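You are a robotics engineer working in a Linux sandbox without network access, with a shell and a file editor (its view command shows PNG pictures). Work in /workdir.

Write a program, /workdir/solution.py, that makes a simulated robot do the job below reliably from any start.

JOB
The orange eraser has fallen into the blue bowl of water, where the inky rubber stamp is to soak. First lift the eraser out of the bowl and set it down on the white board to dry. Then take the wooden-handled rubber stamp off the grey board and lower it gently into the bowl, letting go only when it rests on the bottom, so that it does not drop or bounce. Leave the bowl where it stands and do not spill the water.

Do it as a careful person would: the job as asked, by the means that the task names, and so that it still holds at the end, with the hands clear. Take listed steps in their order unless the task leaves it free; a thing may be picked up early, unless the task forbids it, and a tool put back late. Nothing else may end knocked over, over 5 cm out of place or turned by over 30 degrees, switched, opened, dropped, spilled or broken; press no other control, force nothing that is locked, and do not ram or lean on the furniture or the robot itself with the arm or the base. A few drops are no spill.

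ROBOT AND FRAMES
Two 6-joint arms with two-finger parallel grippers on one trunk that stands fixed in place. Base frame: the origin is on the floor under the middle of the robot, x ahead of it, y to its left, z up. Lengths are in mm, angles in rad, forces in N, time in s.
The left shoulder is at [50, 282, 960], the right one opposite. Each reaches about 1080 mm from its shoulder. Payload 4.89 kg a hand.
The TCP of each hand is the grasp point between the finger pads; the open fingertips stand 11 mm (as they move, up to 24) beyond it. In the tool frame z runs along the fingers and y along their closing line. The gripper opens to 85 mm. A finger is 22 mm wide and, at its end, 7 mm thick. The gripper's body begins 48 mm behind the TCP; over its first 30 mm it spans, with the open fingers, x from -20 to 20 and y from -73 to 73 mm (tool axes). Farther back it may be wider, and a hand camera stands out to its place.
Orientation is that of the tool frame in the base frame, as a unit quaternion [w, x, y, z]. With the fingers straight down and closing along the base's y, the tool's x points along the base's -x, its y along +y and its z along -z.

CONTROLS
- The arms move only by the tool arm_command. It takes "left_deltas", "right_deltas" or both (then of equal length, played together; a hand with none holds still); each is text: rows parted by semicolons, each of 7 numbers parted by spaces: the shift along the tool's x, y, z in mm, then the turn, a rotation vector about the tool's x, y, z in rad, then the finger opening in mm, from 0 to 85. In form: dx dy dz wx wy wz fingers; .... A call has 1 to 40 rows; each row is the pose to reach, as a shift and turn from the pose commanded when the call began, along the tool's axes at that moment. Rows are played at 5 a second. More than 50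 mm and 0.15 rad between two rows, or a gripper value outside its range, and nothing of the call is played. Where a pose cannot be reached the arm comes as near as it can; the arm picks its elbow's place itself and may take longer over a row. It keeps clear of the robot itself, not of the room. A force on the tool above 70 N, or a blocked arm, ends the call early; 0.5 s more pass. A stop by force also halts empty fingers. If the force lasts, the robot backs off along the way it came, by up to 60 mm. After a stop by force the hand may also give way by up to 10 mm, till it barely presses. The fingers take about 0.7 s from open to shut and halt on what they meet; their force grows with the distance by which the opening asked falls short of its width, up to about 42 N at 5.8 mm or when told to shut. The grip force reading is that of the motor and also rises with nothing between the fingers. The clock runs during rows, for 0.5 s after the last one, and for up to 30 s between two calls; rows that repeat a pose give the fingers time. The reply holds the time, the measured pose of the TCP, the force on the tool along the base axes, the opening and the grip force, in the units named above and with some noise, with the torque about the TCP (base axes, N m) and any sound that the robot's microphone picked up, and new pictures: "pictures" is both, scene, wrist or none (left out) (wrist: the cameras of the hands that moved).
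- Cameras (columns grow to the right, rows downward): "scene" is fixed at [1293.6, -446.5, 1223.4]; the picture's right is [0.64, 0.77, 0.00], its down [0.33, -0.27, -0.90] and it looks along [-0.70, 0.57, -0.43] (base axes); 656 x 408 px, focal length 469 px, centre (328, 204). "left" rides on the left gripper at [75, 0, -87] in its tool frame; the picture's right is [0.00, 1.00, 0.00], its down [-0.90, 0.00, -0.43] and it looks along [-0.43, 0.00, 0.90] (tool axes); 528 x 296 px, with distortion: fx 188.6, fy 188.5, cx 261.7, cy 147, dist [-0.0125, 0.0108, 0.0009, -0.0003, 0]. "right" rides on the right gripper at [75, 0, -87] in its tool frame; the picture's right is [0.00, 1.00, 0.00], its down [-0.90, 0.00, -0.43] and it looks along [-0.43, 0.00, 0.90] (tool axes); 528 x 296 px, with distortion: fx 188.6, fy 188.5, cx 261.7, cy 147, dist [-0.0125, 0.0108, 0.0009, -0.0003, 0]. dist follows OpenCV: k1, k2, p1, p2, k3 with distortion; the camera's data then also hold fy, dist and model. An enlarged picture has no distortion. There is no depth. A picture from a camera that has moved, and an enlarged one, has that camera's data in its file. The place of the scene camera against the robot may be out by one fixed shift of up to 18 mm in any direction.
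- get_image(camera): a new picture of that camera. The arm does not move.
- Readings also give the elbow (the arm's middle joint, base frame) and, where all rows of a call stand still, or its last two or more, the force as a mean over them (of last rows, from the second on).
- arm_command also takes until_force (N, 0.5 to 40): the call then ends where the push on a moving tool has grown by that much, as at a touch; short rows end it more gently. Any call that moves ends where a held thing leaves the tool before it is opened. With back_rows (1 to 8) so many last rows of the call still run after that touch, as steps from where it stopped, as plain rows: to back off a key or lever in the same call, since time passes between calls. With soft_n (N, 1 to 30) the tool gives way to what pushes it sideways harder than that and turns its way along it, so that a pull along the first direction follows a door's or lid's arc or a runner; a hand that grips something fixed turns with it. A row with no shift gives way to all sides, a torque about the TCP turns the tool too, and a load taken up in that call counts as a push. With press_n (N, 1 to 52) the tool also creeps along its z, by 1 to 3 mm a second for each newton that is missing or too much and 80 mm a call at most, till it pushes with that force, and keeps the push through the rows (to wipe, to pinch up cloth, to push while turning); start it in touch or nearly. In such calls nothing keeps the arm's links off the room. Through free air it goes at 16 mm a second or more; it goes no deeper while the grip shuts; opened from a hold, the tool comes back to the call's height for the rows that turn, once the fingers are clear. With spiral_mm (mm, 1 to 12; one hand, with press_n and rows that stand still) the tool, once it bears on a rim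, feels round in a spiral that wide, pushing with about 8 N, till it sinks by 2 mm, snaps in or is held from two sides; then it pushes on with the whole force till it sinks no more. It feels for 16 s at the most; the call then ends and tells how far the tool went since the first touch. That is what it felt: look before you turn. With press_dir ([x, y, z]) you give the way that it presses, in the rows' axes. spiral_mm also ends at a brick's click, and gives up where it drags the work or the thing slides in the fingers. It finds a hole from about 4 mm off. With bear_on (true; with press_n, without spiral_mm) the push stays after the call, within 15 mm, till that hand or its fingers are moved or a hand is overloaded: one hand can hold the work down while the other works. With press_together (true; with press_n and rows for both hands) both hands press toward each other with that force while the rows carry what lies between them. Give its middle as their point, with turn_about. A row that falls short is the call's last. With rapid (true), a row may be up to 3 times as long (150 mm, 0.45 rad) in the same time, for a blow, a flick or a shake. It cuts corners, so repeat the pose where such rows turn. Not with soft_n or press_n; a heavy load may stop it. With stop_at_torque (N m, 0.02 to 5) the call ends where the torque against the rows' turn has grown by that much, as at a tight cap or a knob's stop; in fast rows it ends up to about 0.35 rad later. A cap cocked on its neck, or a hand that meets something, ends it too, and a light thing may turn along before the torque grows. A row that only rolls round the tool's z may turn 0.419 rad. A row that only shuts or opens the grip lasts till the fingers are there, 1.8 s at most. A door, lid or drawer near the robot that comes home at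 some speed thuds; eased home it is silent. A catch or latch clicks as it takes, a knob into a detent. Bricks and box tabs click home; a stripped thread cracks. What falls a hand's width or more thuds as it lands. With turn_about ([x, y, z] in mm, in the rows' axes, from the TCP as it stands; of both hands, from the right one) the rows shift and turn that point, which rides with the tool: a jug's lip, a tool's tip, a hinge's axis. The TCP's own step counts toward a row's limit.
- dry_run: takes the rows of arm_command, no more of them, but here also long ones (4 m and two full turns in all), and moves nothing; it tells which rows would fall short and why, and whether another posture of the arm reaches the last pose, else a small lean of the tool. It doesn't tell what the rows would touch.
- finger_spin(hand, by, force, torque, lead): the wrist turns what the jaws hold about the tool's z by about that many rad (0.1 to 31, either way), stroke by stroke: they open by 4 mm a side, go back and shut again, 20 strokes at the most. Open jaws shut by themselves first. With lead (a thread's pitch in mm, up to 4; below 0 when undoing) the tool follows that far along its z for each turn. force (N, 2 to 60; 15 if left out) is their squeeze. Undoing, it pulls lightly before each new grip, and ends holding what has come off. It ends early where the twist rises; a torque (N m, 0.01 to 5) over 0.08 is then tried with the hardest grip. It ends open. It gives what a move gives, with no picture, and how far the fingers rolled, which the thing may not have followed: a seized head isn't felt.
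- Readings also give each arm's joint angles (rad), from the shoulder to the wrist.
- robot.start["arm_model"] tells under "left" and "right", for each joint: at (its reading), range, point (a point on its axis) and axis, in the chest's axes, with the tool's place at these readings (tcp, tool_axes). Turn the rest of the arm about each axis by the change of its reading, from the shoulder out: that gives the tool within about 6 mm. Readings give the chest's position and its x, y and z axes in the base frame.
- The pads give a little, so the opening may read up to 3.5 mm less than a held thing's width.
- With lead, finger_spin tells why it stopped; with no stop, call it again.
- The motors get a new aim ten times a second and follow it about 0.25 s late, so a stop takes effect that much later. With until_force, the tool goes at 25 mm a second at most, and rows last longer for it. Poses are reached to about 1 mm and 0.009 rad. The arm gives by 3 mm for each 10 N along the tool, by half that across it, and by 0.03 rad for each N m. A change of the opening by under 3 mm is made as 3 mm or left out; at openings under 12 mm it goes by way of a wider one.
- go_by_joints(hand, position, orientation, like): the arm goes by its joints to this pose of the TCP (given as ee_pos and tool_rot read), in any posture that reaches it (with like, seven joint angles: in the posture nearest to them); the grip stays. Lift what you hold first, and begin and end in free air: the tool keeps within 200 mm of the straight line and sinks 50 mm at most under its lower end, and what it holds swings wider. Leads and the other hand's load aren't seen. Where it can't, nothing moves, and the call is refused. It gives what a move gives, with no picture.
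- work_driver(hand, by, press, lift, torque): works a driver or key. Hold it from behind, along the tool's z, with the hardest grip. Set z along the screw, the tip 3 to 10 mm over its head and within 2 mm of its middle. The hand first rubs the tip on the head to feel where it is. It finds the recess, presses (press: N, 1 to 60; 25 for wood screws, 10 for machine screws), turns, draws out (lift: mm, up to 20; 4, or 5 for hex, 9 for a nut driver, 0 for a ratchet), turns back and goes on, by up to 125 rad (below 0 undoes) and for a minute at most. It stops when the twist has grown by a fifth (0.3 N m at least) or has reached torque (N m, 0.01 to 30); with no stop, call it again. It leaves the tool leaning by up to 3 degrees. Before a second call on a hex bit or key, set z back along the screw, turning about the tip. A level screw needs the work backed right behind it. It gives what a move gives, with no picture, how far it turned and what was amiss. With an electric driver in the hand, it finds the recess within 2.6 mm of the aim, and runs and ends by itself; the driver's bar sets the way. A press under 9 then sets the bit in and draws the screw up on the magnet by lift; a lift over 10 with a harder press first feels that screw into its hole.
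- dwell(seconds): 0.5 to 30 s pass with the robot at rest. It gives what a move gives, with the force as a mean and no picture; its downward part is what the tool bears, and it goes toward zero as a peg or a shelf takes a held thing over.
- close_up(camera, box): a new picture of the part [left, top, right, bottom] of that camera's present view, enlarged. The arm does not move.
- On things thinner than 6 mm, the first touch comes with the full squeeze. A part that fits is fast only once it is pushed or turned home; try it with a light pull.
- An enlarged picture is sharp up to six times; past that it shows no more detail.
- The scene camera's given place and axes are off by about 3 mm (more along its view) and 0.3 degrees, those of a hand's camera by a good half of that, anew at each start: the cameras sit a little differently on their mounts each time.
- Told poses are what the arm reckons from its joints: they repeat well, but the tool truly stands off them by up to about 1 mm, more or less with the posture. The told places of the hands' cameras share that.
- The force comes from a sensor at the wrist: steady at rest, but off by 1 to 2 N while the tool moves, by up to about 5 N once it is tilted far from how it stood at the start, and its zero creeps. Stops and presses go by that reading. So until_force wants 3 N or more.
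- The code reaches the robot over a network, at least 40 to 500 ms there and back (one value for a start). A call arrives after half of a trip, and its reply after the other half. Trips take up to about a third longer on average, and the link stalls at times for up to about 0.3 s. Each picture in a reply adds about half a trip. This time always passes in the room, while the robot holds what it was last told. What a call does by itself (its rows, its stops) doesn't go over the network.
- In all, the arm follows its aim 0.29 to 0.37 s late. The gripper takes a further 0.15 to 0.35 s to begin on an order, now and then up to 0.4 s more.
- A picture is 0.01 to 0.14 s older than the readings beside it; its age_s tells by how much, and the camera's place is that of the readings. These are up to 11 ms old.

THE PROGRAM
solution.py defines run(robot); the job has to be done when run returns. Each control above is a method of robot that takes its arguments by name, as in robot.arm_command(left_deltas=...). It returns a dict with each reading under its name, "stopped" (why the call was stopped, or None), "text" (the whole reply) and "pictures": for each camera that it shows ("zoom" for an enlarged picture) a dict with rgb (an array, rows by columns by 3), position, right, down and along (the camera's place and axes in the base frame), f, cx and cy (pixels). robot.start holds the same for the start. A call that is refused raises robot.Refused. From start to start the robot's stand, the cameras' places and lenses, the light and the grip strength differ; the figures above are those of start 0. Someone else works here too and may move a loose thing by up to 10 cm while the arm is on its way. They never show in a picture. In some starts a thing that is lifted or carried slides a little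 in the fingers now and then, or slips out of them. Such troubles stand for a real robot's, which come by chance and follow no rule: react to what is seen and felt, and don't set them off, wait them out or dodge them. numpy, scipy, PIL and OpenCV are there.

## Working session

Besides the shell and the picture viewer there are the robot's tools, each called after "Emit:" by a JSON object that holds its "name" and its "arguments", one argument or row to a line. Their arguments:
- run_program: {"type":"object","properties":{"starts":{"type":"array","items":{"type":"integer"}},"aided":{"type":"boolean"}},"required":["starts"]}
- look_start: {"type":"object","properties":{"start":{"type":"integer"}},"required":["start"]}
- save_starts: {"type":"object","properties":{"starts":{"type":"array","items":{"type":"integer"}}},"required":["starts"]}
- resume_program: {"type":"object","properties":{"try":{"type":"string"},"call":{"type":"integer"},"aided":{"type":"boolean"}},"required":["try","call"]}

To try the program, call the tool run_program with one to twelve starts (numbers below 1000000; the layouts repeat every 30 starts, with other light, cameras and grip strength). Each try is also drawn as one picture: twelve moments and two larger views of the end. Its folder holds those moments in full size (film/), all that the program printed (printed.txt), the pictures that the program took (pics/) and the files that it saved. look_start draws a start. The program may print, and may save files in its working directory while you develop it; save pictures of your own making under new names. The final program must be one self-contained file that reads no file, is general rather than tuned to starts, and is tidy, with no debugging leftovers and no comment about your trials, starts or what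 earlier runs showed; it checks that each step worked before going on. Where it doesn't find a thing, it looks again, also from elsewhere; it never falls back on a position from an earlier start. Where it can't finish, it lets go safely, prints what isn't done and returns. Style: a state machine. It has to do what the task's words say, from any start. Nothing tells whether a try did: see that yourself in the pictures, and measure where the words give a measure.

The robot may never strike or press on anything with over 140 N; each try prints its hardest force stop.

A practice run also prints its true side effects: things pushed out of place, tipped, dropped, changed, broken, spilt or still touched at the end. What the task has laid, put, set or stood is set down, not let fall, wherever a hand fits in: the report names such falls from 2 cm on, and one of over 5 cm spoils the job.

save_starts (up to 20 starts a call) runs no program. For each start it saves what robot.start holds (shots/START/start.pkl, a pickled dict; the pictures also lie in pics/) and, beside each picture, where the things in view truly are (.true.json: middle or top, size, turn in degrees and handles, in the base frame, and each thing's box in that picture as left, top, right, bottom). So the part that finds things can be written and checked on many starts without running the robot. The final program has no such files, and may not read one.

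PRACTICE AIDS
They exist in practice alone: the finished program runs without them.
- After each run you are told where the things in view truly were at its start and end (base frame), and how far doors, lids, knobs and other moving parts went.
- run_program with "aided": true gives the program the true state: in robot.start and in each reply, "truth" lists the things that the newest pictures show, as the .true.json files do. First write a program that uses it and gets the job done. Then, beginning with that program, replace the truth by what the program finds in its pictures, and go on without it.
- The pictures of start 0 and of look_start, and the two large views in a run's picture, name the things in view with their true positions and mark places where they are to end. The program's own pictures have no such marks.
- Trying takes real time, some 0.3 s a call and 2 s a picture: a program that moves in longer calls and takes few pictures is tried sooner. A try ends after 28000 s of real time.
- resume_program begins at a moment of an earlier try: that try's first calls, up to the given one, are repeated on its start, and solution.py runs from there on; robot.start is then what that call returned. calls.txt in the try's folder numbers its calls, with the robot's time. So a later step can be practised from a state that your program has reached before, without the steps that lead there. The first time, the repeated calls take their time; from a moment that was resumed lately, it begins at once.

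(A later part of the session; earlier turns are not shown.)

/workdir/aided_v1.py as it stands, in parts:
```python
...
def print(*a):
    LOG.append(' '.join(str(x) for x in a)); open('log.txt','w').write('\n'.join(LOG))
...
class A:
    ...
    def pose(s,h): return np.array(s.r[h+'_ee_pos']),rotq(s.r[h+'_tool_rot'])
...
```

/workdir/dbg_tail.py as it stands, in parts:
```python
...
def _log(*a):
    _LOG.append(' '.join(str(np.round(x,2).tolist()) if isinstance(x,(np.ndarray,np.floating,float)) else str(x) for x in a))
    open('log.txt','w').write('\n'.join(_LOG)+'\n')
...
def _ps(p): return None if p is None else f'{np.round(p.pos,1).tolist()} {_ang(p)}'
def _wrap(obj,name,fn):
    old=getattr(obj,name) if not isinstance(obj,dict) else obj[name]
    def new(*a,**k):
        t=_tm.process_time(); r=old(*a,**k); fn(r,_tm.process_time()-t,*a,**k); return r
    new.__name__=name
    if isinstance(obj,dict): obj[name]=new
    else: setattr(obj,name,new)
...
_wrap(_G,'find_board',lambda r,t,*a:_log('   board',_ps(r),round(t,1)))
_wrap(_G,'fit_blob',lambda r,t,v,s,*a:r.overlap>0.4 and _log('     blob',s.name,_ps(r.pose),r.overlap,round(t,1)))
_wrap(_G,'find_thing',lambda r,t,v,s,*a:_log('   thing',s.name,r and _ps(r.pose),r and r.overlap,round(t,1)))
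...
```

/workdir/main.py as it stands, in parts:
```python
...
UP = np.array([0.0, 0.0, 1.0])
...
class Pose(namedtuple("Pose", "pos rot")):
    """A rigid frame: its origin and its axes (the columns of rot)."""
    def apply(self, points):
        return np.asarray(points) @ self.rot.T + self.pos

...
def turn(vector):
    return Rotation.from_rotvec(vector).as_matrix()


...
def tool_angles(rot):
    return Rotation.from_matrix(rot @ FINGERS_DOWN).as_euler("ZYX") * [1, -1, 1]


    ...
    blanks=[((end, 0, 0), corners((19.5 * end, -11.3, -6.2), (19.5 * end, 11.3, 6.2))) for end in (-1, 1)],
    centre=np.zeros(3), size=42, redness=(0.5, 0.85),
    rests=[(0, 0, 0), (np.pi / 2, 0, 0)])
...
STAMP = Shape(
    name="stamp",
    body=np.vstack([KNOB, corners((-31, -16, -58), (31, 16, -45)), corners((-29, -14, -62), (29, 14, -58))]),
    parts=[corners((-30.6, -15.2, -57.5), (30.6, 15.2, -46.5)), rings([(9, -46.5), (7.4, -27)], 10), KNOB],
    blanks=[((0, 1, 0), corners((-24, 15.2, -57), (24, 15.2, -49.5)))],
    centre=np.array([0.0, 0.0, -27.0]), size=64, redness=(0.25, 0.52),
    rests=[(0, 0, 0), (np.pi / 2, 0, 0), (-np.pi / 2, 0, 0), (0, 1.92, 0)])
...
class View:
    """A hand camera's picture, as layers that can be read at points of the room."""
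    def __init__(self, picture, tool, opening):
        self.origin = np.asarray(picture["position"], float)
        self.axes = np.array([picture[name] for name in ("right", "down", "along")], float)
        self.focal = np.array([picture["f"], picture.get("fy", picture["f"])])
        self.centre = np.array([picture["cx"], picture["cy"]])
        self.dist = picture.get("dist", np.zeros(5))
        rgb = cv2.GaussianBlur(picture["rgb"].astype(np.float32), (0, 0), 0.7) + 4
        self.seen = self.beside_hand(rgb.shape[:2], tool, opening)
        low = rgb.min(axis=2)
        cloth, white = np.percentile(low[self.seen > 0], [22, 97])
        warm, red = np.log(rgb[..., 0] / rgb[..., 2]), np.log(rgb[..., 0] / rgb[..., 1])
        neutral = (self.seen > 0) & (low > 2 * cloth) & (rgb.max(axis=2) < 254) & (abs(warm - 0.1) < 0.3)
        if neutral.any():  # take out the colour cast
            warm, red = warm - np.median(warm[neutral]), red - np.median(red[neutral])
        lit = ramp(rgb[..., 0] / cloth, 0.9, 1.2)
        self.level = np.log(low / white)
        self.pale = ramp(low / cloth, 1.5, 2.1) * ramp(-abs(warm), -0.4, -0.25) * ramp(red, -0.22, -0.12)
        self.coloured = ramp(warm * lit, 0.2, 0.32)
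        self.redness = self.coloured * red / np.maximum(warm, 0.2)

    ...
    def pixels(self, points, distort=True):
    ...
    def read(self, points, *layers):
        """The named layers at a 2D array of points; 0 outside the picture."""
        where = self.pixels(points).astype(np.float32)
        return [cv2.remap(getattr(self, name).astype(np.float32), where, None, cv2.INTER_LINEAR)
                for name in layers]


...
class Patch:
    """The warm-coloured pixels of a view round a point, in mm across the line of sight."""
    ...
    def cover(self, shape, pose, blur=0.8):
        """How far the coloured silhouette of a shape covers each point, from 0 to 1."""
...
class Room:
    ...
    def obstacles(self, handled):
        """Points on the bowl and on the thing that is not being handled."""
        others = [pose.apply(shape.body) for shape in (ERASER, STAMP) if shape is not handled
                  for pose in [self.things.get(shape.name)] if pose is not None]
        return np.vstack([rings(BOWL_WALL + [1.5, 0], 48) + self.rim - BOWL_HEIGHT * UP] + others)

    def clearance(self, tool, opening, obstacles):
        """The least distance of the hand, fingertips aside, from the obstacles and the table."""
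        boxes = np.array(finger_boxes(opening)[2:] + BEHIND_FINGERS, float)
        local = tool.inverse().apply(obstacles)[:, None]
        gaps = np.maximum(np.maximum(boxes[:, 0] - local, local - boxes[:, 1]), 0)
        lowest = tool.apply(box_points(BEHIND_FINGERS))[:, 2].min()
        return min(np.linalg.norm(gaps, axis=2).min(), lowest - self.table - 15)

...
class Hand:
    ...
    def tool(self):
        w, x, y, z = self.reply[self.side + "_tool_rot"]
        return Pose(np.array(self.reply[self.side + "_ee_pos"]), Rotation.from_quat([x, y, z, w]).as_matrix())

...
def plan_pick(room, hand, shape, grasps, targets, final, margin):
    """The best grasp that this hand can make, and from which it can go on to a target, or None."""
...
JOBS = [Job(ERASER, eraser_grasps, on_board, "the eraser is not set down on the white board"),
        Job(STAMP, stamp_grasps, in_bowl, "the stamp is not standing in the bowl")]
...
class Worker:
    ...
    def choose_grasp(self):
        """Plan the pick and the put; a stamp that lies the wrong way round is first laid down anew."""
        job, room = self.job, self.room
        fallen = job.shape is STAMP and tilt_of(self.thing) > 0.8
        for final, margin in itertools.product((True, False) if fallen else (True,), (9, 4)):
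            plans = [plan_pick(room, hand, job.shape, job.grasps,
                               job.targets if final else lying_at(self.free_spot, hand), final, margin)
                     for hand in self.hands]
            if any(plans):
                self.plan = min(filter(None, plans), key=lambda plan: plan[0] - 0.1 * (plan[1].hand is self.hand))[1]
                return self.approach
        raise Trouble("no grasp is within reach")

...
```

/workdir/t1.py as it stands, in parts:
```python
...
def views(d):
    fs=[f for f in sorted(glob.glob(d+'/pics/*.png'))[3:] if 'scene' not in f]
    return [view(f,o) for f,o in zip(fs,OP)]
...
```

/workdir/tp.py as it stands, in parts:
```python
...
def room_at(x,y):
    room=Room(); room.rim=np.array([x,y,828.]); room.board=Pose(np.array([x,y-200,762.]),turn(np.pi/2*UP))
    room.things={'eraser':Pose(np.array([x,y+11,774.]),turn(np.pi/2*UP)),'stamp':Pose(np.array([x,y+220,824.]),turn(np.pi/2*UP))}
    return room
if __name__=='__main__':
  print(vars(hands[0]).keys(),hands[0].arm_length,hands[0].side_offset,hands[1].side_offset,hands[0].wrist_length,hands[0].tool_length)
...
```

```bash
cd /workdir && sed -i 's/(True, False) if fallen else (True,), (9, 4))/(True, False) if fallen else (True,), (9, 4, 1))/' main.py && cat > tp2.py <<'E'
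from tp import *
for x,y in ((885,0),(895,0),(900,0),(905,0),(915,0),(925,0),(945,0),(895,50),(895,-50),(895,-100)):
    room=room_at(x,y); job=JOBS[0]
    for h in hands:
          for m in (9,4,1):
            t=time.time(); r=plan_pick(room,h,job.shape,job.grasps,job.targets,True,m)
            if r: print(x,y,job.shape.name,h.side,m,r and (round(r[0],3),r[1].tool.pos.round(1).tolist(),np.degrees(tool_angles(r[1].tool.rot)).round(0).tolist(),r[1].hover.pos.round(1).tolist(),round(room.clearance(r[1].tool,r[1].opening,room.obstacles(job.shape)),1)),round(time.time()-t,1)); break
          else: print(x,y,h.side,'none')
E
python3 tp2.py; cat main.py dbg_tail.py > solution.py
```

```text
885 0 left none
885 0 eraser right 4 (np.float64(0.056), [884.0, -2.0, 793.9], [90.0, 6.0, -3.0], [880.1, -9.7, 870.9], np.float64(5.1)) 0.1
895 0 left none
895 0 eraser right 4 (np.float64(0.094), [892.9, -1.0, 794.8], [90.0, 3.0, -6.0], [885.2, -4.9, 871.8], np.float64(4.1)) 0.1
900 0 left none
900 0 eraser right 4 (np.float64(0.107), [899.0, 2.8, 794.5], [90.0, 11.0, -3.0], [895.0, -12.8, 871.5], np.float64(5.2)) 0.1
905 0 left none
905 0 eraser right 1 (np.float64(0.108), [904.0, -11.2, 794.5], [90.0, 11.0, -3.0], [900.0, -26.8, 871.5], np.float64(1.1)) 0.1
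915 0 left none
915 0 eraser right 1 (np.float64(0.19), [913.9, -0.9, 795.6], [90.0, 20.0, -3.0], [909.7, -29.0, 872.6], np.float64(2.6)) 0.2
925 0 left none
925 0 right none
945 0 left none
945 0 right none
895 50 left none
895 50 eraser right 1 (np.float64(0.187), [893.9, 49.1, 795.6], [90.0, 20.0, -3.0], [889.7, 21.0, 872.6], np.float64(2.6)) 0.2
895 -50 left none
895 -50 eraser right 9 (np.float64(0.077), [895.0, -45.8, 792.8], [90.0, 9.0, 0.0], [895.0, -57.5, 869.8], np.float64(9.7)) 0.1
895 -100 left none
895 -100 eraser right 9 (np.float64(0.037), [895.0, -100.0, 791.0], [90.0, 0.0, 0.0], [895.0, -100.0, 868.0], np.float64(11.0)) 0.1
```

Emit:
{"name": "run_program", "arguments": {
  "starts": [0],
  "aided": true
}}

```text
start 0: the program ran to its end; ended at 199 s after 113 calls; force stops 0; side effects: none; picture: runs/006_start0/film.png
truly, at the start (base frame, mm): white mount board top [845.0, -150.0, 762.0], turned -90.0 degrees; rubber stamp middle [845.0, 270.0, 801.0], turned -90.0 degrees; bowl of water middle [845.0, 50.0, 794.0], turned -90.0 degrees; grey mount board middle [845.0, 270.0, 761.0], turned -90.0 degrees
truly, at the end (base frame, mm): eraser middle [848.0, -149.0, 768.0], turned -91.0 degrees; white mount board top [845.0, -150.0, 762.0], turned -90.0 degrees; rubber stamp middle [845.0, 270.0, 801.0], turned -90.0 degrees; bowl of water middle [845.0, 50.0, 794.0], turned -90.0 degrees
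truly, parts that move: tuck flap of the marker box turns from 0 (shut) to 90 (open) degrees: 94 at the start, 94 to 94 on the way, 94 at the end; lid of the marker box turns from 0 (shut) to 180 (open) degrees: 74 at the start, 74 to 74 on the way, 74 at the end; quilt page of the glue book turns from 0 (shut) to 180 (open) degrees: -0 at the start, -0 to -0 on the way, -0 at the end; second page of the glue book turns from 0 (shut) to 180 (open) degrees: -0 at the start, -0 to -0 on the way, -0 at the end; third page of the glue book turns from 0 (shut) to 180 (open) degrees: -0 at the start, -0 to -0 on the way, -0 at the end
eraser: not where it was last seen
eraser: not where it was last seen
eraser: not where it was last seen
eraser, survey: the bowl is not to be seen
eraser: not where it was last seen
eraser: not where it was last seen
eraser, find: no place to look from is within reach
eraser, find: no place to look from is within reach
eraser, find: no place to look from is within reach
eraser, find: no place to look from is within reach
eraser, find: no place to look from is within reach
eraser, find: no place to look from is within reach
eraser, find: no place to look from is within reach
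eraser, find: no place to look from is within reach
eraser, find: no place to look from is within reach
Not done: the eraser is not set down on the white board.
Not done: the stamp is not standing in the bowl.
```

```bash
cd /workdir && head -120 runs/006_start0/log.txt | cut -c1-220; cat show.py
```

```text
STATE survey eraser
   cmd 2.1 left 7 [740.7, 180.2, 1059.4] [0.0, 14.0, 0.0] F [-0.8, 0.5, 0.2] w 85.1 {}  []
      TRUE rubber stamp ([845.0, 270.0, 801.0], -90.0, 0)
      TRUE bowl of water ([845.0, 50.0, 794.0], -90.0, 0)
      TRUE grey mount board ([845.0, 270.0, 761.0], -90.0, 0)
   view 0
   cmd 4.8 right 9 [740.2, -180.1, 1059.6] [0.0, 14.0, -0.0] F [0.2, 0.4, -0.3] w 85.1 {}  []
      TRUE white mount board ([845.0, -150.0, 761.0], -90.0, 0)
   view 1
   bowl [845.42, 49.36, 825.45] 1.0
   board [845.4, -150.6, 759.5] [90.0, 0.0, 0.0] 2.1
     blob eraser [848.6, 59.2, 773.1] [91.6, -0.0, 0.0] 0.92 0.1
   thing eraser [848.6, 59.2, 773.1] [91.6, -0.0, 0.0] 0.92 0.1
     blob eraser [848.4, 59.0, 777.2] [91.5, -0.0, 90.0] 0.82 0.1
     blob eraser [1284.9, 50.2, 765.5] [68.2, 0.0, -0.0] 0.77 0.1
   thing eraser [848.4, 59.0, 777.2] [91.5, -0.0, 90.0] 0.82 0.5
     blob stamp [844.7, 270.0, 821.4] [88.5, 0.0, 0.0] 0.94 0.1
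   thing stamp [844.7, 270.0, 821.4] [88.5, 0.0, 0.0] 0.94 0.5
     blob stamp [1040.8, 81.7, 774.6] [-68.7, 70.0, 180.0] 0.81 0.2
     blob stamp [846.9, 269.6, 821.4] [87.2, -0.0, -0.0] 0.91 0.1
   thing stamp [846.9, 269.6, 821.4] [87.2, -0.0, -0.0] 0.91 0.6
STATE find eraser
   cmd 12.7 left 11 [549.6, 350.1, 1099.4] [-0.0, 0.0, -0.0] F [0.1, -0.2, -0.9] w 85.1 {}  []
   cmd 16.0 right 13 [821.1, 102.4, 955.6] [23.0, 12.0, 0.0] F [0.4, -0.5, 0.1] w 85.1 {}  []
   view 2
   cmd 17.9 right 5 [860.3, 10.3, 954.5] [23.0, 12.0, 0.0] F [0.1, 0.4, -0.1] w 85.1 {}  []
   view 3
   bowl [846.08, 48.91, 828.09] 0.0
     blob eraser [847.7, 59.1, 777.4] [89.3, 0.0, -0.0] 0.92 0.1
   thing eraser [847.7, 59.1, 777.4] [89.3, 0.0, -0.0] 0.92 0.1
STATE choose_grasp eraser
   plan left None 1.1
   plan right None 1.0
   plan left (np.float64(0.177), [847.5, 47.3, 794.3], [-91.0, 20.0, 0.0], 22, True) 0.6
   plan right (np.float64(0.045), [846.7, 47.4, 793.3], [89.0, 3.0, -3.0], 22, True) 0.1
STATE approach eraser
   cmd 25.4 right 18 [843.1, 43.2, 869.8] [89.0, 3.0, -3.0] F [0.6, 0.3, -0.1] w 38.5 {}  []
   view 4
   refit eraser 5.0 [847.8, 61.4, 777.4] [89.9, 0.0, -0.0] 0.93 from [847.7, 59.1, 777.4] [89.3, 0.0, -0.0]
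   cmd 29.6 right 17 [846.9, 47.2, 803.5] [89.0, 3.0, -3.0] F [0.4, 0.3, -0.2] w 38.5 {'until_force': 4}  []
   cmd 33.1 right 21 [846.9, 47.0, 793.0] [90.0, 3.0, -3.0] F [0.2, 0.3, 0.6] w 38.5 {'until_force': 3} stopped in row 15 (right hand): the force on the tool changed by as much as was asked; the commanded pose now  []
   cmd 34.3 right 2 [846.8, 47.2, 795.2] [90.0, 3.0, -3.0] F [0.0, 0.5, 0.0] w 38.5 {}  []
STATE grasp eraser
   cmd 36.7 right 4 [846.9, 47.3, 794.8] [90.0, 3.0, -3.0] F [0.2, 0.1, 0.0] w 22.4 {}  []
   cmd 37.9 right 1 [846.9, 47.4, 794.8] [90.0, 3.0, -3.0] F [0.2, 0.2, -0.2] w 22.4 {}  []
STATE lift eraser
   cmd 41.0 right 12 [842.9, 43.4, 869.6] [89.0, 3.0, -3.0] F [0.0, 0.5, -0.6] w 22.4 {}  []
STATE carry eraser
   cmd 44.8 right 15 [844.3, -151.1, 871.9] [89.0, 3.0, -3.0] F [0.2, 0.0, -0.4] w 22.4 {}  []
      TRUE eraser ([845.0, -149.0, 851.0], -91.0, 0)
   view 5
   board [847.9, -150.6, 759.5] [90.0, 0.0, 0.0] 0.2
STATE lower eraser
   cmd 46.3 right 2 [846.9, -151.9, 872.0] [89.0, 4.0, -3.0] F [-0.5, 0.7, -0.6] w 22.4 {}  []
   cmd 50.5 right 17 [847.9, -151.3, 806.9] [89.0, 3.0, -3.0] F [0.0, 0.5, -0.5] w 22.4 {'until_force': 4}  []
   support -0.6 [0.0, 0.57, -0.5] 22.4
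   cmd 56.7 right 39 [847.3, -151.3, 788.6] [89.0, 3.0, -3.0] F [0.4, 0.4, 0.8] w 22.0 {'until_force': 3} stopped in row 22 (right hand): the force on the tool changed by as much as was asked; the commanded pose now  []
   cmd 57.8 right 2 [847.3, -151.3, 788.6] [89.0, 3.0, -3.0] F [-0.2, 0.1, 2.6] w 22.0 {}  []
   support 2.8 [0.29, 0.23, 2.64] 22.0
STATE release eraser
   cmd 61.2 right 6 [847.2, -151.6, 787.4] [89.0, 3.0, -3.0] F [0.5, 0.1, 0.2] w 38.1 {}  []
   cmd 64.3 right 12 [846.8, -151.4, 879.5] [89.0, 3.0, -3.0] F [0.3, 0.6, -0.5] w 38.1 {}  []
STATE find eraser
   cmd 68.9 right 19 [849.1, -87.8, 957.5] [10.0, 6.0, -0.0] F [0.0, 0.5, -0.3] w 37.6 {}  []
      TRUE eraser ([848.0, -149.0, 768.0], -91.0, 0)
   view 6
   cmd 70.8 right 5 [866.1, -187.8, 956.1] [10.0, 6.0, 0.0] F [0.4, 0.5, -0.2] w 37.6 {}  []
   view 7
   thing eraser None None 0.3
   cmd 72.8 right 4 [873.0, -246.4, 1007.1] [11.0, 6.0, -0.0] F [0.6, 0.8, -0.4] w 37.6 {}  []
   view 8
   cmd 74.6 right 5 [852.7, -137.8, 1006.3] [11.0, 6.0, -0.0] F [0.0, -0.1, 0.3] w 37.6 {}  []
   view 9
   thing eraser None None 0.1
   cmd 76.6 right 5 [833.5, -31.2, 1007.6] [10.0, 6.0, 0.0] F [0.5, -0.2, -0.1] w 37.6 {}  []
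   view 10
   cmd 78.5 right 5 [852.7, -138.3, 1006.6] [10.0, 6.0, 0.0] F [0.2, 0.5, -0.4] w 37.6 {}  []
   view 11
   thing eraser None None 0.3
STATE survey eraser
   cmd 81.0 left 7 [670.2, 289.6, 1058.8] [-0.0, 14.0, 0.0] F [-0.4, 0.1, 0.4] w 85.1 {}  []
   view 12
   cmd 83.8 right 9 [670.3, -69.5, 1059.4] [0.0, 14.0, -0.0] F [0.7, 0.5, 0.2] w 85.1 {}  []
   view 13
   bowl [844.65, 48.73, 826.11] 1.0
   board [844.7, -151.3, 760.1] [90.0, 0.0, 0.0] 2.2
     blob eraser [866.1, -305.3, 766.1] [115.0, -0.2, -0.0] 0.43 0.1
   thing eraser None None 0.5
   thing eraser None None 0.3
     blob stamp [844.5, 269.4, 822.1] [90.4, -0.0, 0.0] 0.9 0.1
   thing stamp [844.5, 269.4, 822.1] [90.4, -0.0, 0.0] 0.9 0.4
     blob stamp [844.5, -131.1, 776.0] [156.7, 0.0, 90.0] 0.48 0.4
     blob stamp [845.5, 268.2, 822.0] [85.7, 0.0, 0.0] 0.87 0.1
   thing stamp [845.5, 268.2, 822.0] [85.7, 0.0, 0.0] 0.87 0.5
STATE find eraser
   cmd 91.0 left 7 [550.3, 349.8, 1099.5] [0.0, 0.0, -0.0] F [-0.2, -0.2, -0.3] w 85.1 {}  []
   cmd 93.6 right 9 [848.9, -88.5, 954.7] [10.0, 6.0, 0.0] F [-0.1, 0.0, -0.3] w 85.1 {}  []
   view 14
   cmd 95.5 right 5 [866.7, -187.0, 955.3] [11.0, 6.0, 0.0] F [0.5, 0.4, -0.1] w 85.1 {}  []
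   view 15
   thing eraser None None 0.3
   cmd 97.5 right 4 [872.6, -246.9, 1004.7] [10.0, 6.0, 0.0] F [0.1, 0.5, -0.5] w 85.1 {}  []
   view 16
   cmd 99.4 right 5 [852.6, -138.2, 1004.8] [11.0, 6.0, -0.0] F [0.1, 0.4, 0.2] w 85.1 {}  []
   view 17
   thing eraser None None 0.1
   cmd 101.4 right 5 [832.5, -31.0, 1005.0] [11.0, 6.0, 0.0] F [0.2, -0.3, 0.0] w 85.1 {}  []
   view 18
   cmd 103.3 right 5 [853.5, -139.0, 1004.6] [10.0, 5.0, -0.0] F [0.4, 0.1, -0.1] w 85.1 {}  []
   view 19
   thing eraser None None 0.4
STATE survey eraser
   cmd 106.5 right 10 [669.0, -289.7, 1059.1] [0.0, 14.0, -0.0] F [0.6, 0.2, -0.2] w 85.1 {}  []
   view 20
   cmd 109.8 left 12 [669.5, 69.7, 1059.3] [-0.0, 14.0, 0.0] F [-0.2, 0.1, 0.4] w 85.1 {}  []
   view 21
   bowl [844.39, 49.31, 826.62] 1.1
   board [844.4, -150.7, 760.6] [90.0, 0.0, 0.0] 2.5
     blob eraser [849.0, -141.1, 766.6] [88.1, 0.0, 0.0] 0.91 0.1
   thing eraser [849.0, -141.1, 766.6] [88.1, 0.0, 0.0] 0.91 0.2
import pickle, json, sys, numpy as np, cv2
from PIL import Image
for s in range(20):
    d=pickle.load(open(f'shots/{s}/start.pkl','rb'))
    th={}
    for c in ['scene','left','right']:
        for t in json.load(open(f'shots/{s}/pics/000_{c}.true.json'))['things']:
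            th[t['name']]=t
    p=d['pictures']
    print(s,'L',d['left_ee_pos'],'R',d['right_ee_pos'],'cam',p['scene']['position'],p['scene']['f'],p['scene']['rgb'].shape,p['left']['f'],p['left']['rgb'].shape, d['chest position'])
    for n,t in th.items():
        print('    ',n,t.get('centre',t.get('top')),t['size'],t['yaw'],t.get('foot_top_z'),t.get('handles'))
for k in range(4):
    ims=[]
    for s in range(k*6,min(20,k*6+6)):
        d=pickle.load(open(f'shots/{s}/start.pkl','rb'))
        im=cv2.resize(d['pictures']['scene']['rgb'],(656,408)); cv2.putText(im,str(s),(10,30),0,1,(255,255,0),2); ims.append(im)
    while len(ims)<6: ims.append(ims[0]*0)
    Image.fromarray(np.vstack([np.hstack(ims[i:i+2]) for i in (0,2,4)])).save(f'/tmp/sc{k}.png')
```

```bash
cd /workdir && cat > vv.py <<'E'
# usage: vv.py run idx... -> montage of views with layers
import sys,pickle,numpy as np,cv2
from PIL import Image
from main import *
def load(run):
    return pickle.load(open(f'runs/{run}/views.pkl','rb'))
def view(v): return View(v[0],Pose(*v[1]),v[2])
if __name__=='__main__':
    V=load(sys.argv[1]); rows=[]
    for i in map(int,sys.argv[2:]):
        w=view(V[i]); rgb=V[i][0]['rgb'].copy()
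        cv2.putText(rgb,f'{i} {V[i][3]}',(5,15),0,.5,(255,255,0),1)
        lay=np.dstack([w.coloured,w.pale*0.7,(1-w.seen)*0.5+w.pale*0.5])
        rows.append(np.hstack([rgb,(lay.clip(0,1)*255).astype(np.uint8)]))
    Image.fromarray(np.vstack(rows)).save('/tmp/vv.png')
E
python3 vv.py 006_start0 5 6 7 9
```

```text
(no output)
```

View /tmp/vv.png

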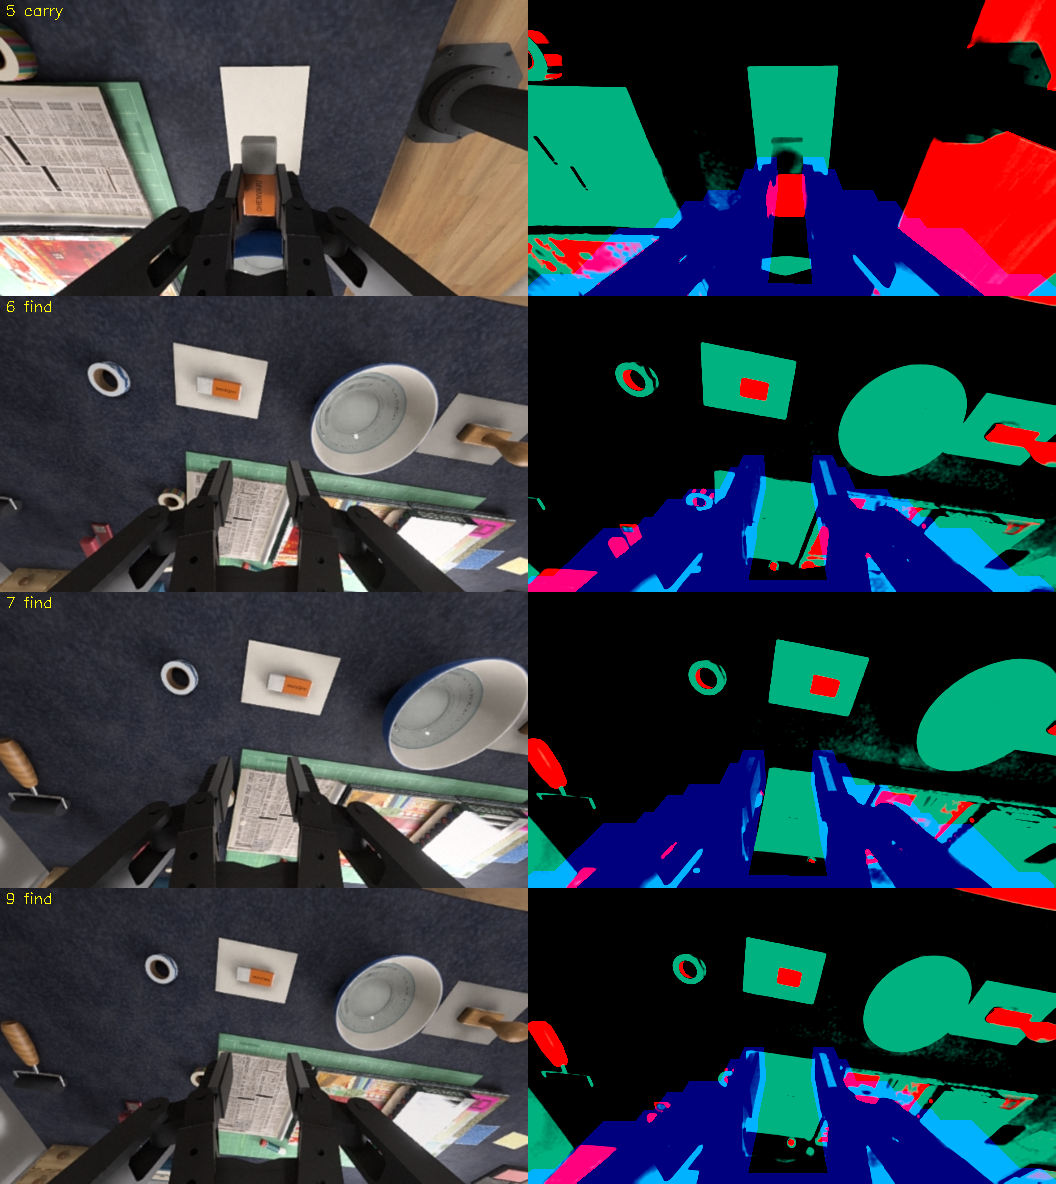

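```bash
cd /workdir && cat > hue.py <<'E'
from vv import *
V=load(sys.argv[1])
def stats(v,pts):
    rgb=cv2.GaussianBlur(v[0]['rgb'].astype(np.float32),(0,0),.7)+4
    w=view(v); px=w.pixels(np.array(pts,float)).round().astype(int); out=[]
    for x,y in px:
        if 2<x<rgb.shape[1]-2 and 2<y<rgb.shape[0]-2 and w.seen[y,x]:
            c=np.median(rgb[y-2:y+3,x-2:x+3].reshape(-1,3),axis=0)
            out.append((c.round().tolist(),round(float(np.log(c[0]/c[1])),2),round(float(np.log(c[0]/c[2])),2),round(float(np.median(w.redness[y-2:y+3,x-2:x+3])),2)))
        else: out.append(None)
    return out
for i in range(min(len(V),22)):
    print(i,V[i][3],stats(V[i],[(848,-138,774) if i>5 else (845,61,780),(845,270,824),(845,248,775)]))
E
python3 hue.py 006_start0
```

```text
0 survey [([171.0, 109.0, 74.0], 0.46, 0.84, 0.56), ([166.0, 126.0, 83.0], 0.28, 0.69, 0.41), ([180.0, 144.0, 106.0], 0.23, 0.53, 0.44)]
1 survey [([177.0, 120.0, 94.0], 0.38, 0.63, 0.63), ([154.0, 116.0, 79.0], 0.28, 0.67, 0.42), ([174.0, 133.0, 94.0], 0.27, 0.61, 0.43)]
2 find [([166.0, 103.0, 72.0], 0.47, 0.83, 0.59), ([160.0, 120.0, 84.0], 0.29, 0.65, 0.44), ([176.0, 134.0, 92.0], 0.27, 0.65, 0.43)]
3 find [([154.0, 95.0, 66.0], 0.48, 0.85, 0.59), ([140.0, 104.0, 71.0], 0.3, 0.69, 0.43), ([157.0, 117.0, 77.0], 0.3, 0.72, 0.41)]
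4 approach [([161.0, 100.0, 67.0], 0.48, 0.87, 0.59), None, ([167.0, 124.0, 81.0], 0.3, 0.72, 0.41)]
5 carry [([172.0, 172.0, 172.0], -0.0, -0.0, 0.0), None, None]
6 find [([175.0, 89.0, 35.0], 0.67, 1.61, 0.41), None, ([168.0, 125.0, 82.0], 0.3, 0.72, 0.4)]
7 find [([181.0, 96.0, 45.0], 0.64, 1.4, 0.45), None, None]
8 find [([176.0, 95.0, 45.0], 0.62, 1.36, 0.45), None, None]
9 find [([174.0, 91.0, 38.0], 0.65, 1.53, 0.43), ([134.0, 100.0, 68.0], 0.29, 0.67, 0.42), ([153.0, 112.0, 73.0], 0.31, 0.74, 0.41)]
10 find [([173.0, 89.0, 33.0], 0.66, 1.65, 0.4), ([145.0, 107.0, 73.0], 0.3, 0.68, 0.42), ([154.0, 114.0, 75.0], 0.3, 0.72, 0.42)]
11 find [([179.0, 93.0, 39.0], 0.65, 1.52, 0.42), ([136.0, 100.0, 67.0], 0.3, 0.7, 0.42), ([158.0, 117.0, 77.0], 0.3, 0.72, 0.41)]
12 survey [([209.0, 116.0, 48.0], 0.59, 1.46, 0.4), ([172.0, 132.0, 89.0], 0.27, 0.66, 0.42), ([174.0, 134.0, 93.0], 0.26, 0.63, 0.43)]
13 survey [([176.0, 94.0, 39.0], 0.63, 1.5, 0.43), ([148.0, 108.0, 75.0], 0.31, 0.68, 0.44), ([187.0, 153.0, 127.0], 0.2, 0.39, 0.48)]
14 find [([190.0, 99.0, 40.0], 0.65, 1.57, 0.41), None, ([177.0, 132.0, 86.0], 0.29, 0.72, 0.4)]
15 find [([198.0, 105.0, 50.0], 0.63, 1.37, 0.45), None, None]
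16 find [([185.0, 99.0, 48.0], 0.62, 1.35, 0.46), None, None]
17 find [([187.0, 99.0, 42.0], 0.64, 1.5, 0.42), ([141.0, 105.0, 70.0], 0.29, 0.7, 0.42), ([165.0, 122.0, 80.0], 0.3, 0.72, 0.41)]
18 find [([186.0, 96.0, 37.0], 0.66, 1.62, 0.4), ([156.0, 117.0, 78.0], 0.29, 0.69, 0.42), ([166.0, 124.0, 82.0], 0.29, 0.71, 0.42)]
19 find [([181.0, 94.0, 40.0], 0.65, 1.51, 0.43), ([147.0, 111.0, 74.0], 0.29, 0.69, 0.42), ([166.0, 122.0, 80.0], 0.3, 0.73, 0.4)]
20 survey [([205.0, 131.0, 93.0], 0.45, 0.78, 0.59), None, ([164.0, 126.0, 91.0], 0.26, 0.59, 0.44)]
21 survey [([220.0, 123.0, 49.0], 0.58, 1.5, 0.4), ([153.0, 115.0, 78.0], 0.29, 0.67, 0.43), ([214.0, 180.0, 151.0], 0.17, 0.35, 0.49)]
```

```bash
cd /workdir && python3 - <<'E'
s=open('main.py').read()
s=s.replace("self.redness = self.coloured * red / np.maximum(warm, 0.2)","self.redness = self.coloured * (red - warm / 4)  # tells orange from wood, wet or dry")
s=s.replace("size=42, redness=(0.5, 0.85)","size=42, redness=(0.15, 0.45)")
s=s.replace("size=64, redness=(0.25, 0.52)","size=64, redness=(0.03, 0.19)")
open('main.py','w').write(s)
d=open('dbg_tail.py').read()
d=d.replace("_wrap(_G,'fit_blob',lambda r,t,v,s,*a:r.overlap>0.4 and _log('     blob',s.name,_ps(r.pose),r.overlap,round(t,1)))",
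"""def _red(v,s,pose):
    p=Patch(v,pose.apply(s.centre),s.size); b=(p.cover(s,pose)>0.5)&(p.mask>0.5)
    return round(float(np.median(p.redness[b]/p.mask[b])),3) if b.any() else None
_wrap(_G,'fit_blob',lambda r,t,v,s,*a:r.overlap>0.4 and _log('     blob',s.name,_ps(r.pose),r.overlap,'red',_red(v[0],s,r.pose),round(t,1)))""")
open('dbg_tail.py','w').write(d)
E
cat main.py dbg_tail.py > solution.py
```

```text
(no output)
```

Emit:
{"name": "run_program", "arguments": {
  "starts": [2],
  "aided": true
}}

```text
start 2: the program ran to its end; ended at 412 s after 233 calls; force stops 0; side effects: none; picture: runs/007_start2/film.png
truly, at the start (base frame, mm): white mount board top [895.0, -200.0, 762.0], turned -90.0 degrees; rubber stamp middle [895.0, 220.0, 801.0], turned -90.0 degrees; bowl of water middle [895.0, 0.0, 794.0], turned -90.0 degrees
truly, at the end (base frame, mm): eraser middle [896.0, -199.0, 768.0], turned -90.0 degrees; white mount board top [895.0, -200.0, 762.0], turned -90.0 degrees; rubber stamp middle [907.0, 1.0, 791.0], turned -91.0 degrees; bowl of water middle [895.0, 0.0, 794.0], turned -90.0 degrees
truly, parts that move: tuck flap of the marker box turns from 0 (shut) to 90 (open) degrees: 94 at the start, 94 to 94 on the way, 94 at the end; lid of the marker box turns from 0 (shut) to 180 (open) degrees: 74 at the start, 74 to 74 on the way, 74 at the end; quilt page of the glue book turns from 0 (shut) to 180 (open) degrees: -0 at the start, -0 to -0 on the way, -0 at the end; second page of the glue book turns from 0 (shut) to 180 (open) degrees: -0 at the start, -0 to -0 on the way, -0 at the end; third page of the glue book turns from 0 (shut) to 180 (open) degrees: -0 at the start, -0 to -0 on the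 way, -0 at the end
stamp, choose_grasp: no grasp is within reach
stamp, choose_grasp: no grasp is within reach
stamp: not where it was last seen
stamp: not where it was last seen
stamp: not where it was last seen
stamp, survey: the bowl is not to be seen
stamp: not where it was last seen
stamp, choose_grasp: no grasp is within reach
stamp, choose_grasp: no grasp is within reach
stamp: not where it was last seen
stamp: not where it was last seen
stamp: not where it was last seen
stamp: not where it was last seen
stamp, survey: the bowl is not to be seen
stamp: not where it was last seen
Not done: the stamp is not standing in the bowl.
```

```bash
cd /workdir && head -130 runs/007_start2/log.txt | cut -c1-200
```

```text
STATE survey eraser
   cmd 2.5 left 9 [739.8, 180.0, 1059.7] [0.0, 14.0, 0.0] F [0.0, -0.5, -0.3] w 85.1 {}  []
      TRUE rubber stamp ([895.0, 220.0, 801.0], -90.0, 0)
      TRUE bowl of water ([895.0, 0.0, 794.0], -90.0, 0)
      TRUE grey mount board ([895.0, 220.0, 761.0], -90.0, 0)
   view 0
   cmd 5.0 right 8 [740.2, -179.8, 1060.3] [-0.0, 14.0, 0.0] F [-0.7, -0.4, 0.8] w 85.1 {}  []
      TRUE white mount board ([895.0, -200.0, 761.0], -90.0, 0)
   view 1
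   bowl [890.45, 0.99, 828.78] 1.1
   board [890.5, -199.0, 762.8] [90.0, 0.0, 0.0] 2.4
     blob eraser [895.4, 9.5, 777.0] [92.0, -0.0, 0.0] 0.89 red 0.22 0.1
   thing eraser [895.4, 9.5, 777.0] [92.0, -0.0, 0.0] 0.89 0.1
     blob eraser [890.2, 10.6, 780.2] [83.9, 0.0, 90.0] 0.76 red 0.17 0.1
     blob eraser [1326.1, -5.4, 768.8] [15.1, 0.2, 0.0] 0.49 red 0.26 0.1
     blob eraser [1272.8, 35.3, 768.8] [-53.3, 0.0, 0.1] 0.56 red 0.39 0.2
   thing eraser [890.2, 10.6, 780.2] [83.9, 0.0, 90.0] 0.76 0.9
     blob stamp [888.4, 217.8, 824.7] [90.2, 0.0, 0.0] 0.91 red 0.1 0.1
   thing stamp [888.4, 217.8, 824.7] [90.2, 0.0, 0.0] 0.91 0.7
     blob stamp [888.5, 219.0, 824.7] [86.8, -0.0, 0.0] 0.86 red 0.11 0.1
   thing stamp [888.5, 219.0, 824.7] [86.8, -0.0, 0.0] 0.86 0.6
STATE find eraser
   cmd 13.9 left 11 [549.4, 350.2, 1099.6] [-0.0, 0.0, 0.0] F [0.0, 0.2, -0.2] w 85.1 {}  []
   cmd 17.1 right 12 [861.6, 51.4, 957.3] [19.0, 15.0, -0.0] F [-0.6, -1.2, 0.5] w 85.1 {}  []
   view 2
   cmd 18.9 right 5 [904.0, -40.1, 957.4] [19.0, 11.0, 0.0] F [-0.7, -0.3, 0.4] w 85.1 {}  []
   view 3
   bowl [892.88, 0.97, 828.15] 0.0
     blob eraser [893.9, 11.1, 777.5] [90.2, 0.0, -0.0] 0.95 red 0.25 0.1
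   thing eraser [893.9, 11.1, 777.5] [90.2, 0.0, -0.0] 0.95 0.1
STATE choose_grasp eraser
   plan left None 1.0
   plan right None 1.0
   plan left None 1.0
   plan right (np.float64(0.069), [893.1, -2.5, 794.3], [90.0, 9.0, -3.0], 22, True) 0.1
STATE approach eraser
   cmd 26.4 right 17 [889.8, -14.3, 870.6] [90.0, 9.0, -3.0] F [-0.2, -0.5, 0.4] w 37.8 {}  []
   view 4
   refit eraser 5.0 [894.6, 11.4, 777.6] [89.6, -0.0, -0.0] 0.93 from [893.9, 11.1, 777.5] [90.2, 0.0, -0.0]
   cmd 30.6 right 17 [892.5, -3.9, 804.2] [90.0, 9.0, -3.0] F [-0.4, -0.5, 0.2] w 37.8 {'until_force': 4}  []
   cmd 34.2 right 21 [892.9, -2.2, 793.6] [90.0, 9.0, -3.0] F [-0.3, -0.2, 1.0] w 37.8 {'until_force': 3} stopped in row 15 (right hand): the force on the tool changed by as much as was asked; the com
   cmd 35.4 right 2 [892.8, -2.2, 795.6] [90.0, 9.0, -3.0] F [-0.3, -0.6, 0.4] w 37.8 {}  []
STATE grasp eraser
   cmd 38.0 right 4 [892.8, -2.2, 795.8] [90.0, 9.0, -3.0] F [-0.3, -0.5, 2.6] w 22.4 {}  []
   cmd 39.6 right 1 [892.8, -2.2, 795.8] [90.0, 9.0, -3.0] F [-0.3, -0.4, 2.7] w 22.4 {}  []
STATE lift eraser
   cmd 42.9 right 12 [889.7, -13.9, 870.8] [90.0, 9.0, -3.0] F [-0.2, -0.2, -0.7] w 22.1 {}  []
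STATE carry eraser
   cmd 46.6 right 15 [889.2, -202.6, 870.8] [90.0, 9.0, -3.0] F [-0.6, 0.0, -0.2] w 22.1 {}  []
      TRUE eraser ([890.0, -200.0, 849.0], -90.0, 0)
   view 5
   board [895.5, -199.0, 762.8] [90.0, 0.0, 0.0] 0.2
STATE lower eraser
   cmd 48.1 right 2 [894.3, -200.7, 870.9] [90.0, 9.0, -3.0] F [-0.4, -0.6, -0.4] w 22.1 {}  []
   cmd 51.8 right 15 [894.7, -200.5, 811.0] [90.0, 9.0, -3.0] F [0.0, -0.5, -0.3] w 22.1 {'until_force': 4}  []
   support -0.1 [0.04, -0.46, -0.13] 22.1
   cmd 58.5 right 38 [895.0, -201.3, 789.6] [90.0, 9.0, -3.0] F [-0.4, -0.3, 1.2] w 22.1 {'until_force': 3} stopped in row 25 (right hand): the force on the tool changed by as much as was asked; the c
   cmd 59.6 right 2 [895.0, -201.3, 789.5] [90.0, 9.0, -3.0] F [-0.5, -0.3, 2.8] w 22.1 {}  []
   support 2.9 [-0.42, -0.1, 2.84] 22.1
STATE release eraser
   cmd 62.9 right 6 [894.8, -201.4, 789.1] [90.0, 9.0, -3.0] F [-0.1, -0.3, 0.1] w 38.1 {}  []
   cmd 66.0 right 12 [894.5, -201.3, 880.4] [90.0, 9.0, -3.0] F [0.0, -0.3, -0.8] w 38.1 {}  []
STATE find eraser
   cmd 70.8 right 20 [899.9, -137.1, 957.0] [7.0, 6.0, 0.0] F [-0.3, -0.5, 0.1] w 38.1 {}  []
      TRUE eraser ([896.0, -199.0, 768.0], -90.0, 0)
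   view 6
   cmd 72.6 right 5 [911.6, -237.3, 957.5] [7.0, 6.0, -0.0] F [-0.3, 0.2, 0.5] w 38.1 {}  []
   view 7
     blob eraser [892.3, -188.3, 768.2] [89.6, -0.0, 0.0] 0.93 red 0.22 0.1
   thing eraser [892.3, -188.3, 768.2] [89.6, -0.0, 0.0] 0.93 0.1
   board [893.0, -199.0, 762.8] [90.0, 0.0, 0.0] 0.2
STATE next_job eraser
STATE find stamp
   cmd 77.0 right 16 [549.1, -347.9, 1100.4] [-0.0, 0.0, 0.0] F [-0.3, 0.3, -0.1] w 38.1 {}  []
   cmd 80.7 left 15 [902.3, 267.1, 956.4] [-5.0, 5.0, 0.0] F [0.3, 0.4, -0.1] w 85.1 {}  []
   view 8
   cmd 82.6 left 5 [894.9, 166.9, 957.9] [-5.0, 6.0, -0.0] F [0.7, 0.0, 0.0] w 85.1 {}  []
   view 9
     blob stamp [893.3, 219.1, 824.0] [-90.6, -0.1, 0.1] 0.95 red 0.11 0.2
   thing stamp [893.3, 219.1, 824.0] [-90.6, -0.1, 0.1] 0.95 0.2
STATE choose_grasp stamp
   plan left (np.float64(0.079), [893.6, 219.0, 822.7], [-10.0, 11.0, 0.0], 31, True) 0.5
   plan right (np.float64(1.245), [894.2, 219.6, 823.0], [30.0, 46.0, 0.0], 31, True) 0.2
STATE approach stamp
   cmd 85.1 left 4 [893.1, 219.6, 906.1] [-10.0, 12.0, -0.0] F [0.5, -0.1, 0.2] w 53.1 {}  []
   view 10
   refit stamp 5.0 [894.4, 219.2, 824.0] [-89.7, -0.1, 0.2] 0.94 from [893.3, 219.1, 824.0] [-90.6, -0.1, 0.1]
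   cmd 89.8 left 19 [893.8, 219.6, 832.1] [-10.0, 12.0, -0.0] F [1.0, -0.5, 0.3] w 53.1 {'until_force': 4}  []
   cmd 91.7 left 6 [894.2, 219.2, 823.2] [-10.0, 11.0, 0.0] F [0.2, -0.4, 0.4] w 53.1 {'until_force': 3}  []
STATE grasp stamp
   view 11
   refit stamp 5.0 [895.3, 219.0, 823.7] [-90.8, -0.1, 0.3] 0.83 from [893.3, 219.1, 824.0] [-90.6, -0.1, 0.1]
   cmd 95.0 left 4 [894.2, 219.2, 823.1] [-10.0, 11.0, 0.0] F [0.4, -0.1, 0.5] w 30.7 {}  []
   cmd 96.6 left 1 [894.2, 219.2, 823.1] [-10.0, 11.0, 0.0] F [-0.1, -0.2, 0.4] w 30.7 {}  []
STATE lift stamp
   cmd 99.9 left 13 [893.2, 218.4, 905.7] [-10.0, 11.0, 0.0] F [0.2, -0.4, -0.7] w 30.7 {}  []
STATE carry stamp
   cmd 104.1 left 17 [893.0, 0.9, 906.0] [-10.0, 11.0, 0.0] F [0.8, 0.4, 0.1] w 30.7 {}  []
      TRUE rubber stamp ([894.0, 1.0, 883.0], -90.0, 0)
   view 12
   refit stamp 5.0 [899.7, -0.1, 901.5] [-91.0, -0.1, 0.2] 0.85 from [892.1, 0.8, 906.9] [-90.6, -0.1, 0.1]
   refit stamp 0.1 [892.9, -0.9, 903.6] [-90.3, 1.0, 7.2] 0.88 from [892.1, 0.8, 906.9] [-90.6, -0.1, 0.1]
   bowl [893.93, -0.58, 827.37] 0.0
STATE lower stamp
   cmd 105.4 left 2 [887.3, 0.3, 906.5] [-10.0, 11.0, 0.0] F [0.6, -0.3, -0.2] w 30.7 {}  []
   cmd 108.7 left 13 [887.0, 0.8, 857.7] [-10.0, 11.0, 0.0] F [0.9, -0.4, -0.3] w 30.7 {'until_force': 4}  []
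      TRUE rubber stamp ([888.0, 1.0, 835.0], -90.0, 0)
   view 13
   refit stamp 5.0 [895.6, -1.2, 850.9] [-91.4, -0.1, -0.1] 0.92 from [893.7, -0.2, 853.1] [-90.9, -0.2, -0.1]
   refit stamp 0.1 [889.8, -1.3, 853.8] [-90.6, 0.8, 5.1] 0.93 from [893.7, -0.2, 853.1] [-90.9, -0.2, -0.1]
   bowl [894.39, -0.51, 827.55] 0.0
   cmd 110.0 left 2 [886.1, 1.2, 856.8] [-10.0, 11.0, 0.0] F [0.8, 0.2, 0.6] w 30.7 {}  []
   support 0.4 [0.67, 0.37, 0.37] 30.7
   cmd 117.0 left 35 [886.5, 0.9, 833.9] [-10.0, 11.0, 0.0] F [1.3, -1.2, 1.0] w 30.7 {'until_force': 3} stopped in row 26 (left hand): the force on the tool changed by as much as was asked; the comma
   cmd 118.2 left 2 [886.3, 1.1, 834.0] [-10.0, 12.0, 0.0] F [1.7, -2.8, 2.7] w 30.7 {}  []
   support 2.9 [1.49, -2.58, 2.77] 30.7
STATE release stamp
   cmd 121.7 left 6 [886.5, 1.6, 832.9] [-10.0, 11.0, 0.0] F [0.8, -0.5, 0.2] w 53.1 {}  []
   cmd 123.6 left 6 [886.4, 1.6, 877.1] [-10.0, 11.0, 0.0] F [0.7, 0.3, 0.1] w 53.1 {}  []
STATE find stamp
   cmd 125.3 left 5 [903.1, 49.1, 956.6] [-18.0, 12.0, -0.0] F [0.7, -1.0, 0.3] w 53.1 {}  []
      TRUE rubber stamp ([907.0, 1.0, 791.0], -91.0, 87)
   view 14
   cmd 127.2 left 5 [862.2, -42.5, 955.9] [-19.0, 14.0, 0.0] F [0.2, 0.2, 0.6] w 53.1 {}  []
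   view 15
   bowl [893.23, -0.25, 827.25] 0.0
     blob stamp [879.1, 15.6, 796.0] [-174.7, 58.7, 25.7] 0.49 red 0.11 1.7
     blob stamp [930.5, -1.0, 791.7] [89.2, 2.1, 83.9] 0.68 red 0.1 1.2
   thing stamp [930.5, -1.0, 791.7] [89.2, 2.1, 83.9] 0.68 3.6
   bowl [893.26, -0.26, 827.27] 0.0
```

```bash
cd /workdir && cat > ov.py <<'E'
from vv import *
def overlay(v,shape,pose,box=None,k=4):
    w=view(v); rgb=v[0]['rgb']
    c=w.pixels(pose.apply(shape.centre)[None])[0]
    x0,y0=int(max(c[0]-65,0)),int(np.clip(c[1]-65,0,rgb.shape[0]-130)); 
    im=cv2.resize(np.ascontiguousarray(rgb[y0:y0+130,x0:x0+130]),None,fx=k,fy=k,interpolation=cv2.INTER_CUBIC)
    m=cv2.resize(np.dstack([w.coloured,w.coloured*.6,1-w.seen])[y0:y0+130,x0:x0+130].astype(np.float32),None,fx=k,fy=k); m=(m*255).clip(0,255).astype(np.uint8)
    for part in shape.parts+[f for _,f in shape.blanks]:
        p=((w.pixels(pose.apply(part))-[x0,y0]+.5)*k-.5).round().astype(np.int32)
        for t in (im,m): cv2.polylines(t,[cv2.convexHull(p)],True,(0,255,0),1)
    return np.vstack([im,m])
if __name__=='__main__':
    V=load('007_start2'); R=turn(-np.pi/2*UP)
    ims=[overlay(V[i],STAMP,Pose(np.array(p)-[.6,.6,.6],R)) for i,p in ((11,(895,220,824)),(12,(893.8,1.7,906.6)),(13,(887.8,1.5,858.4)))]
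    Image.fromarray(np.hstack(ims)).save('/tmp/vv.png')
E
python3 ov.py
```

```text
(no output)
```

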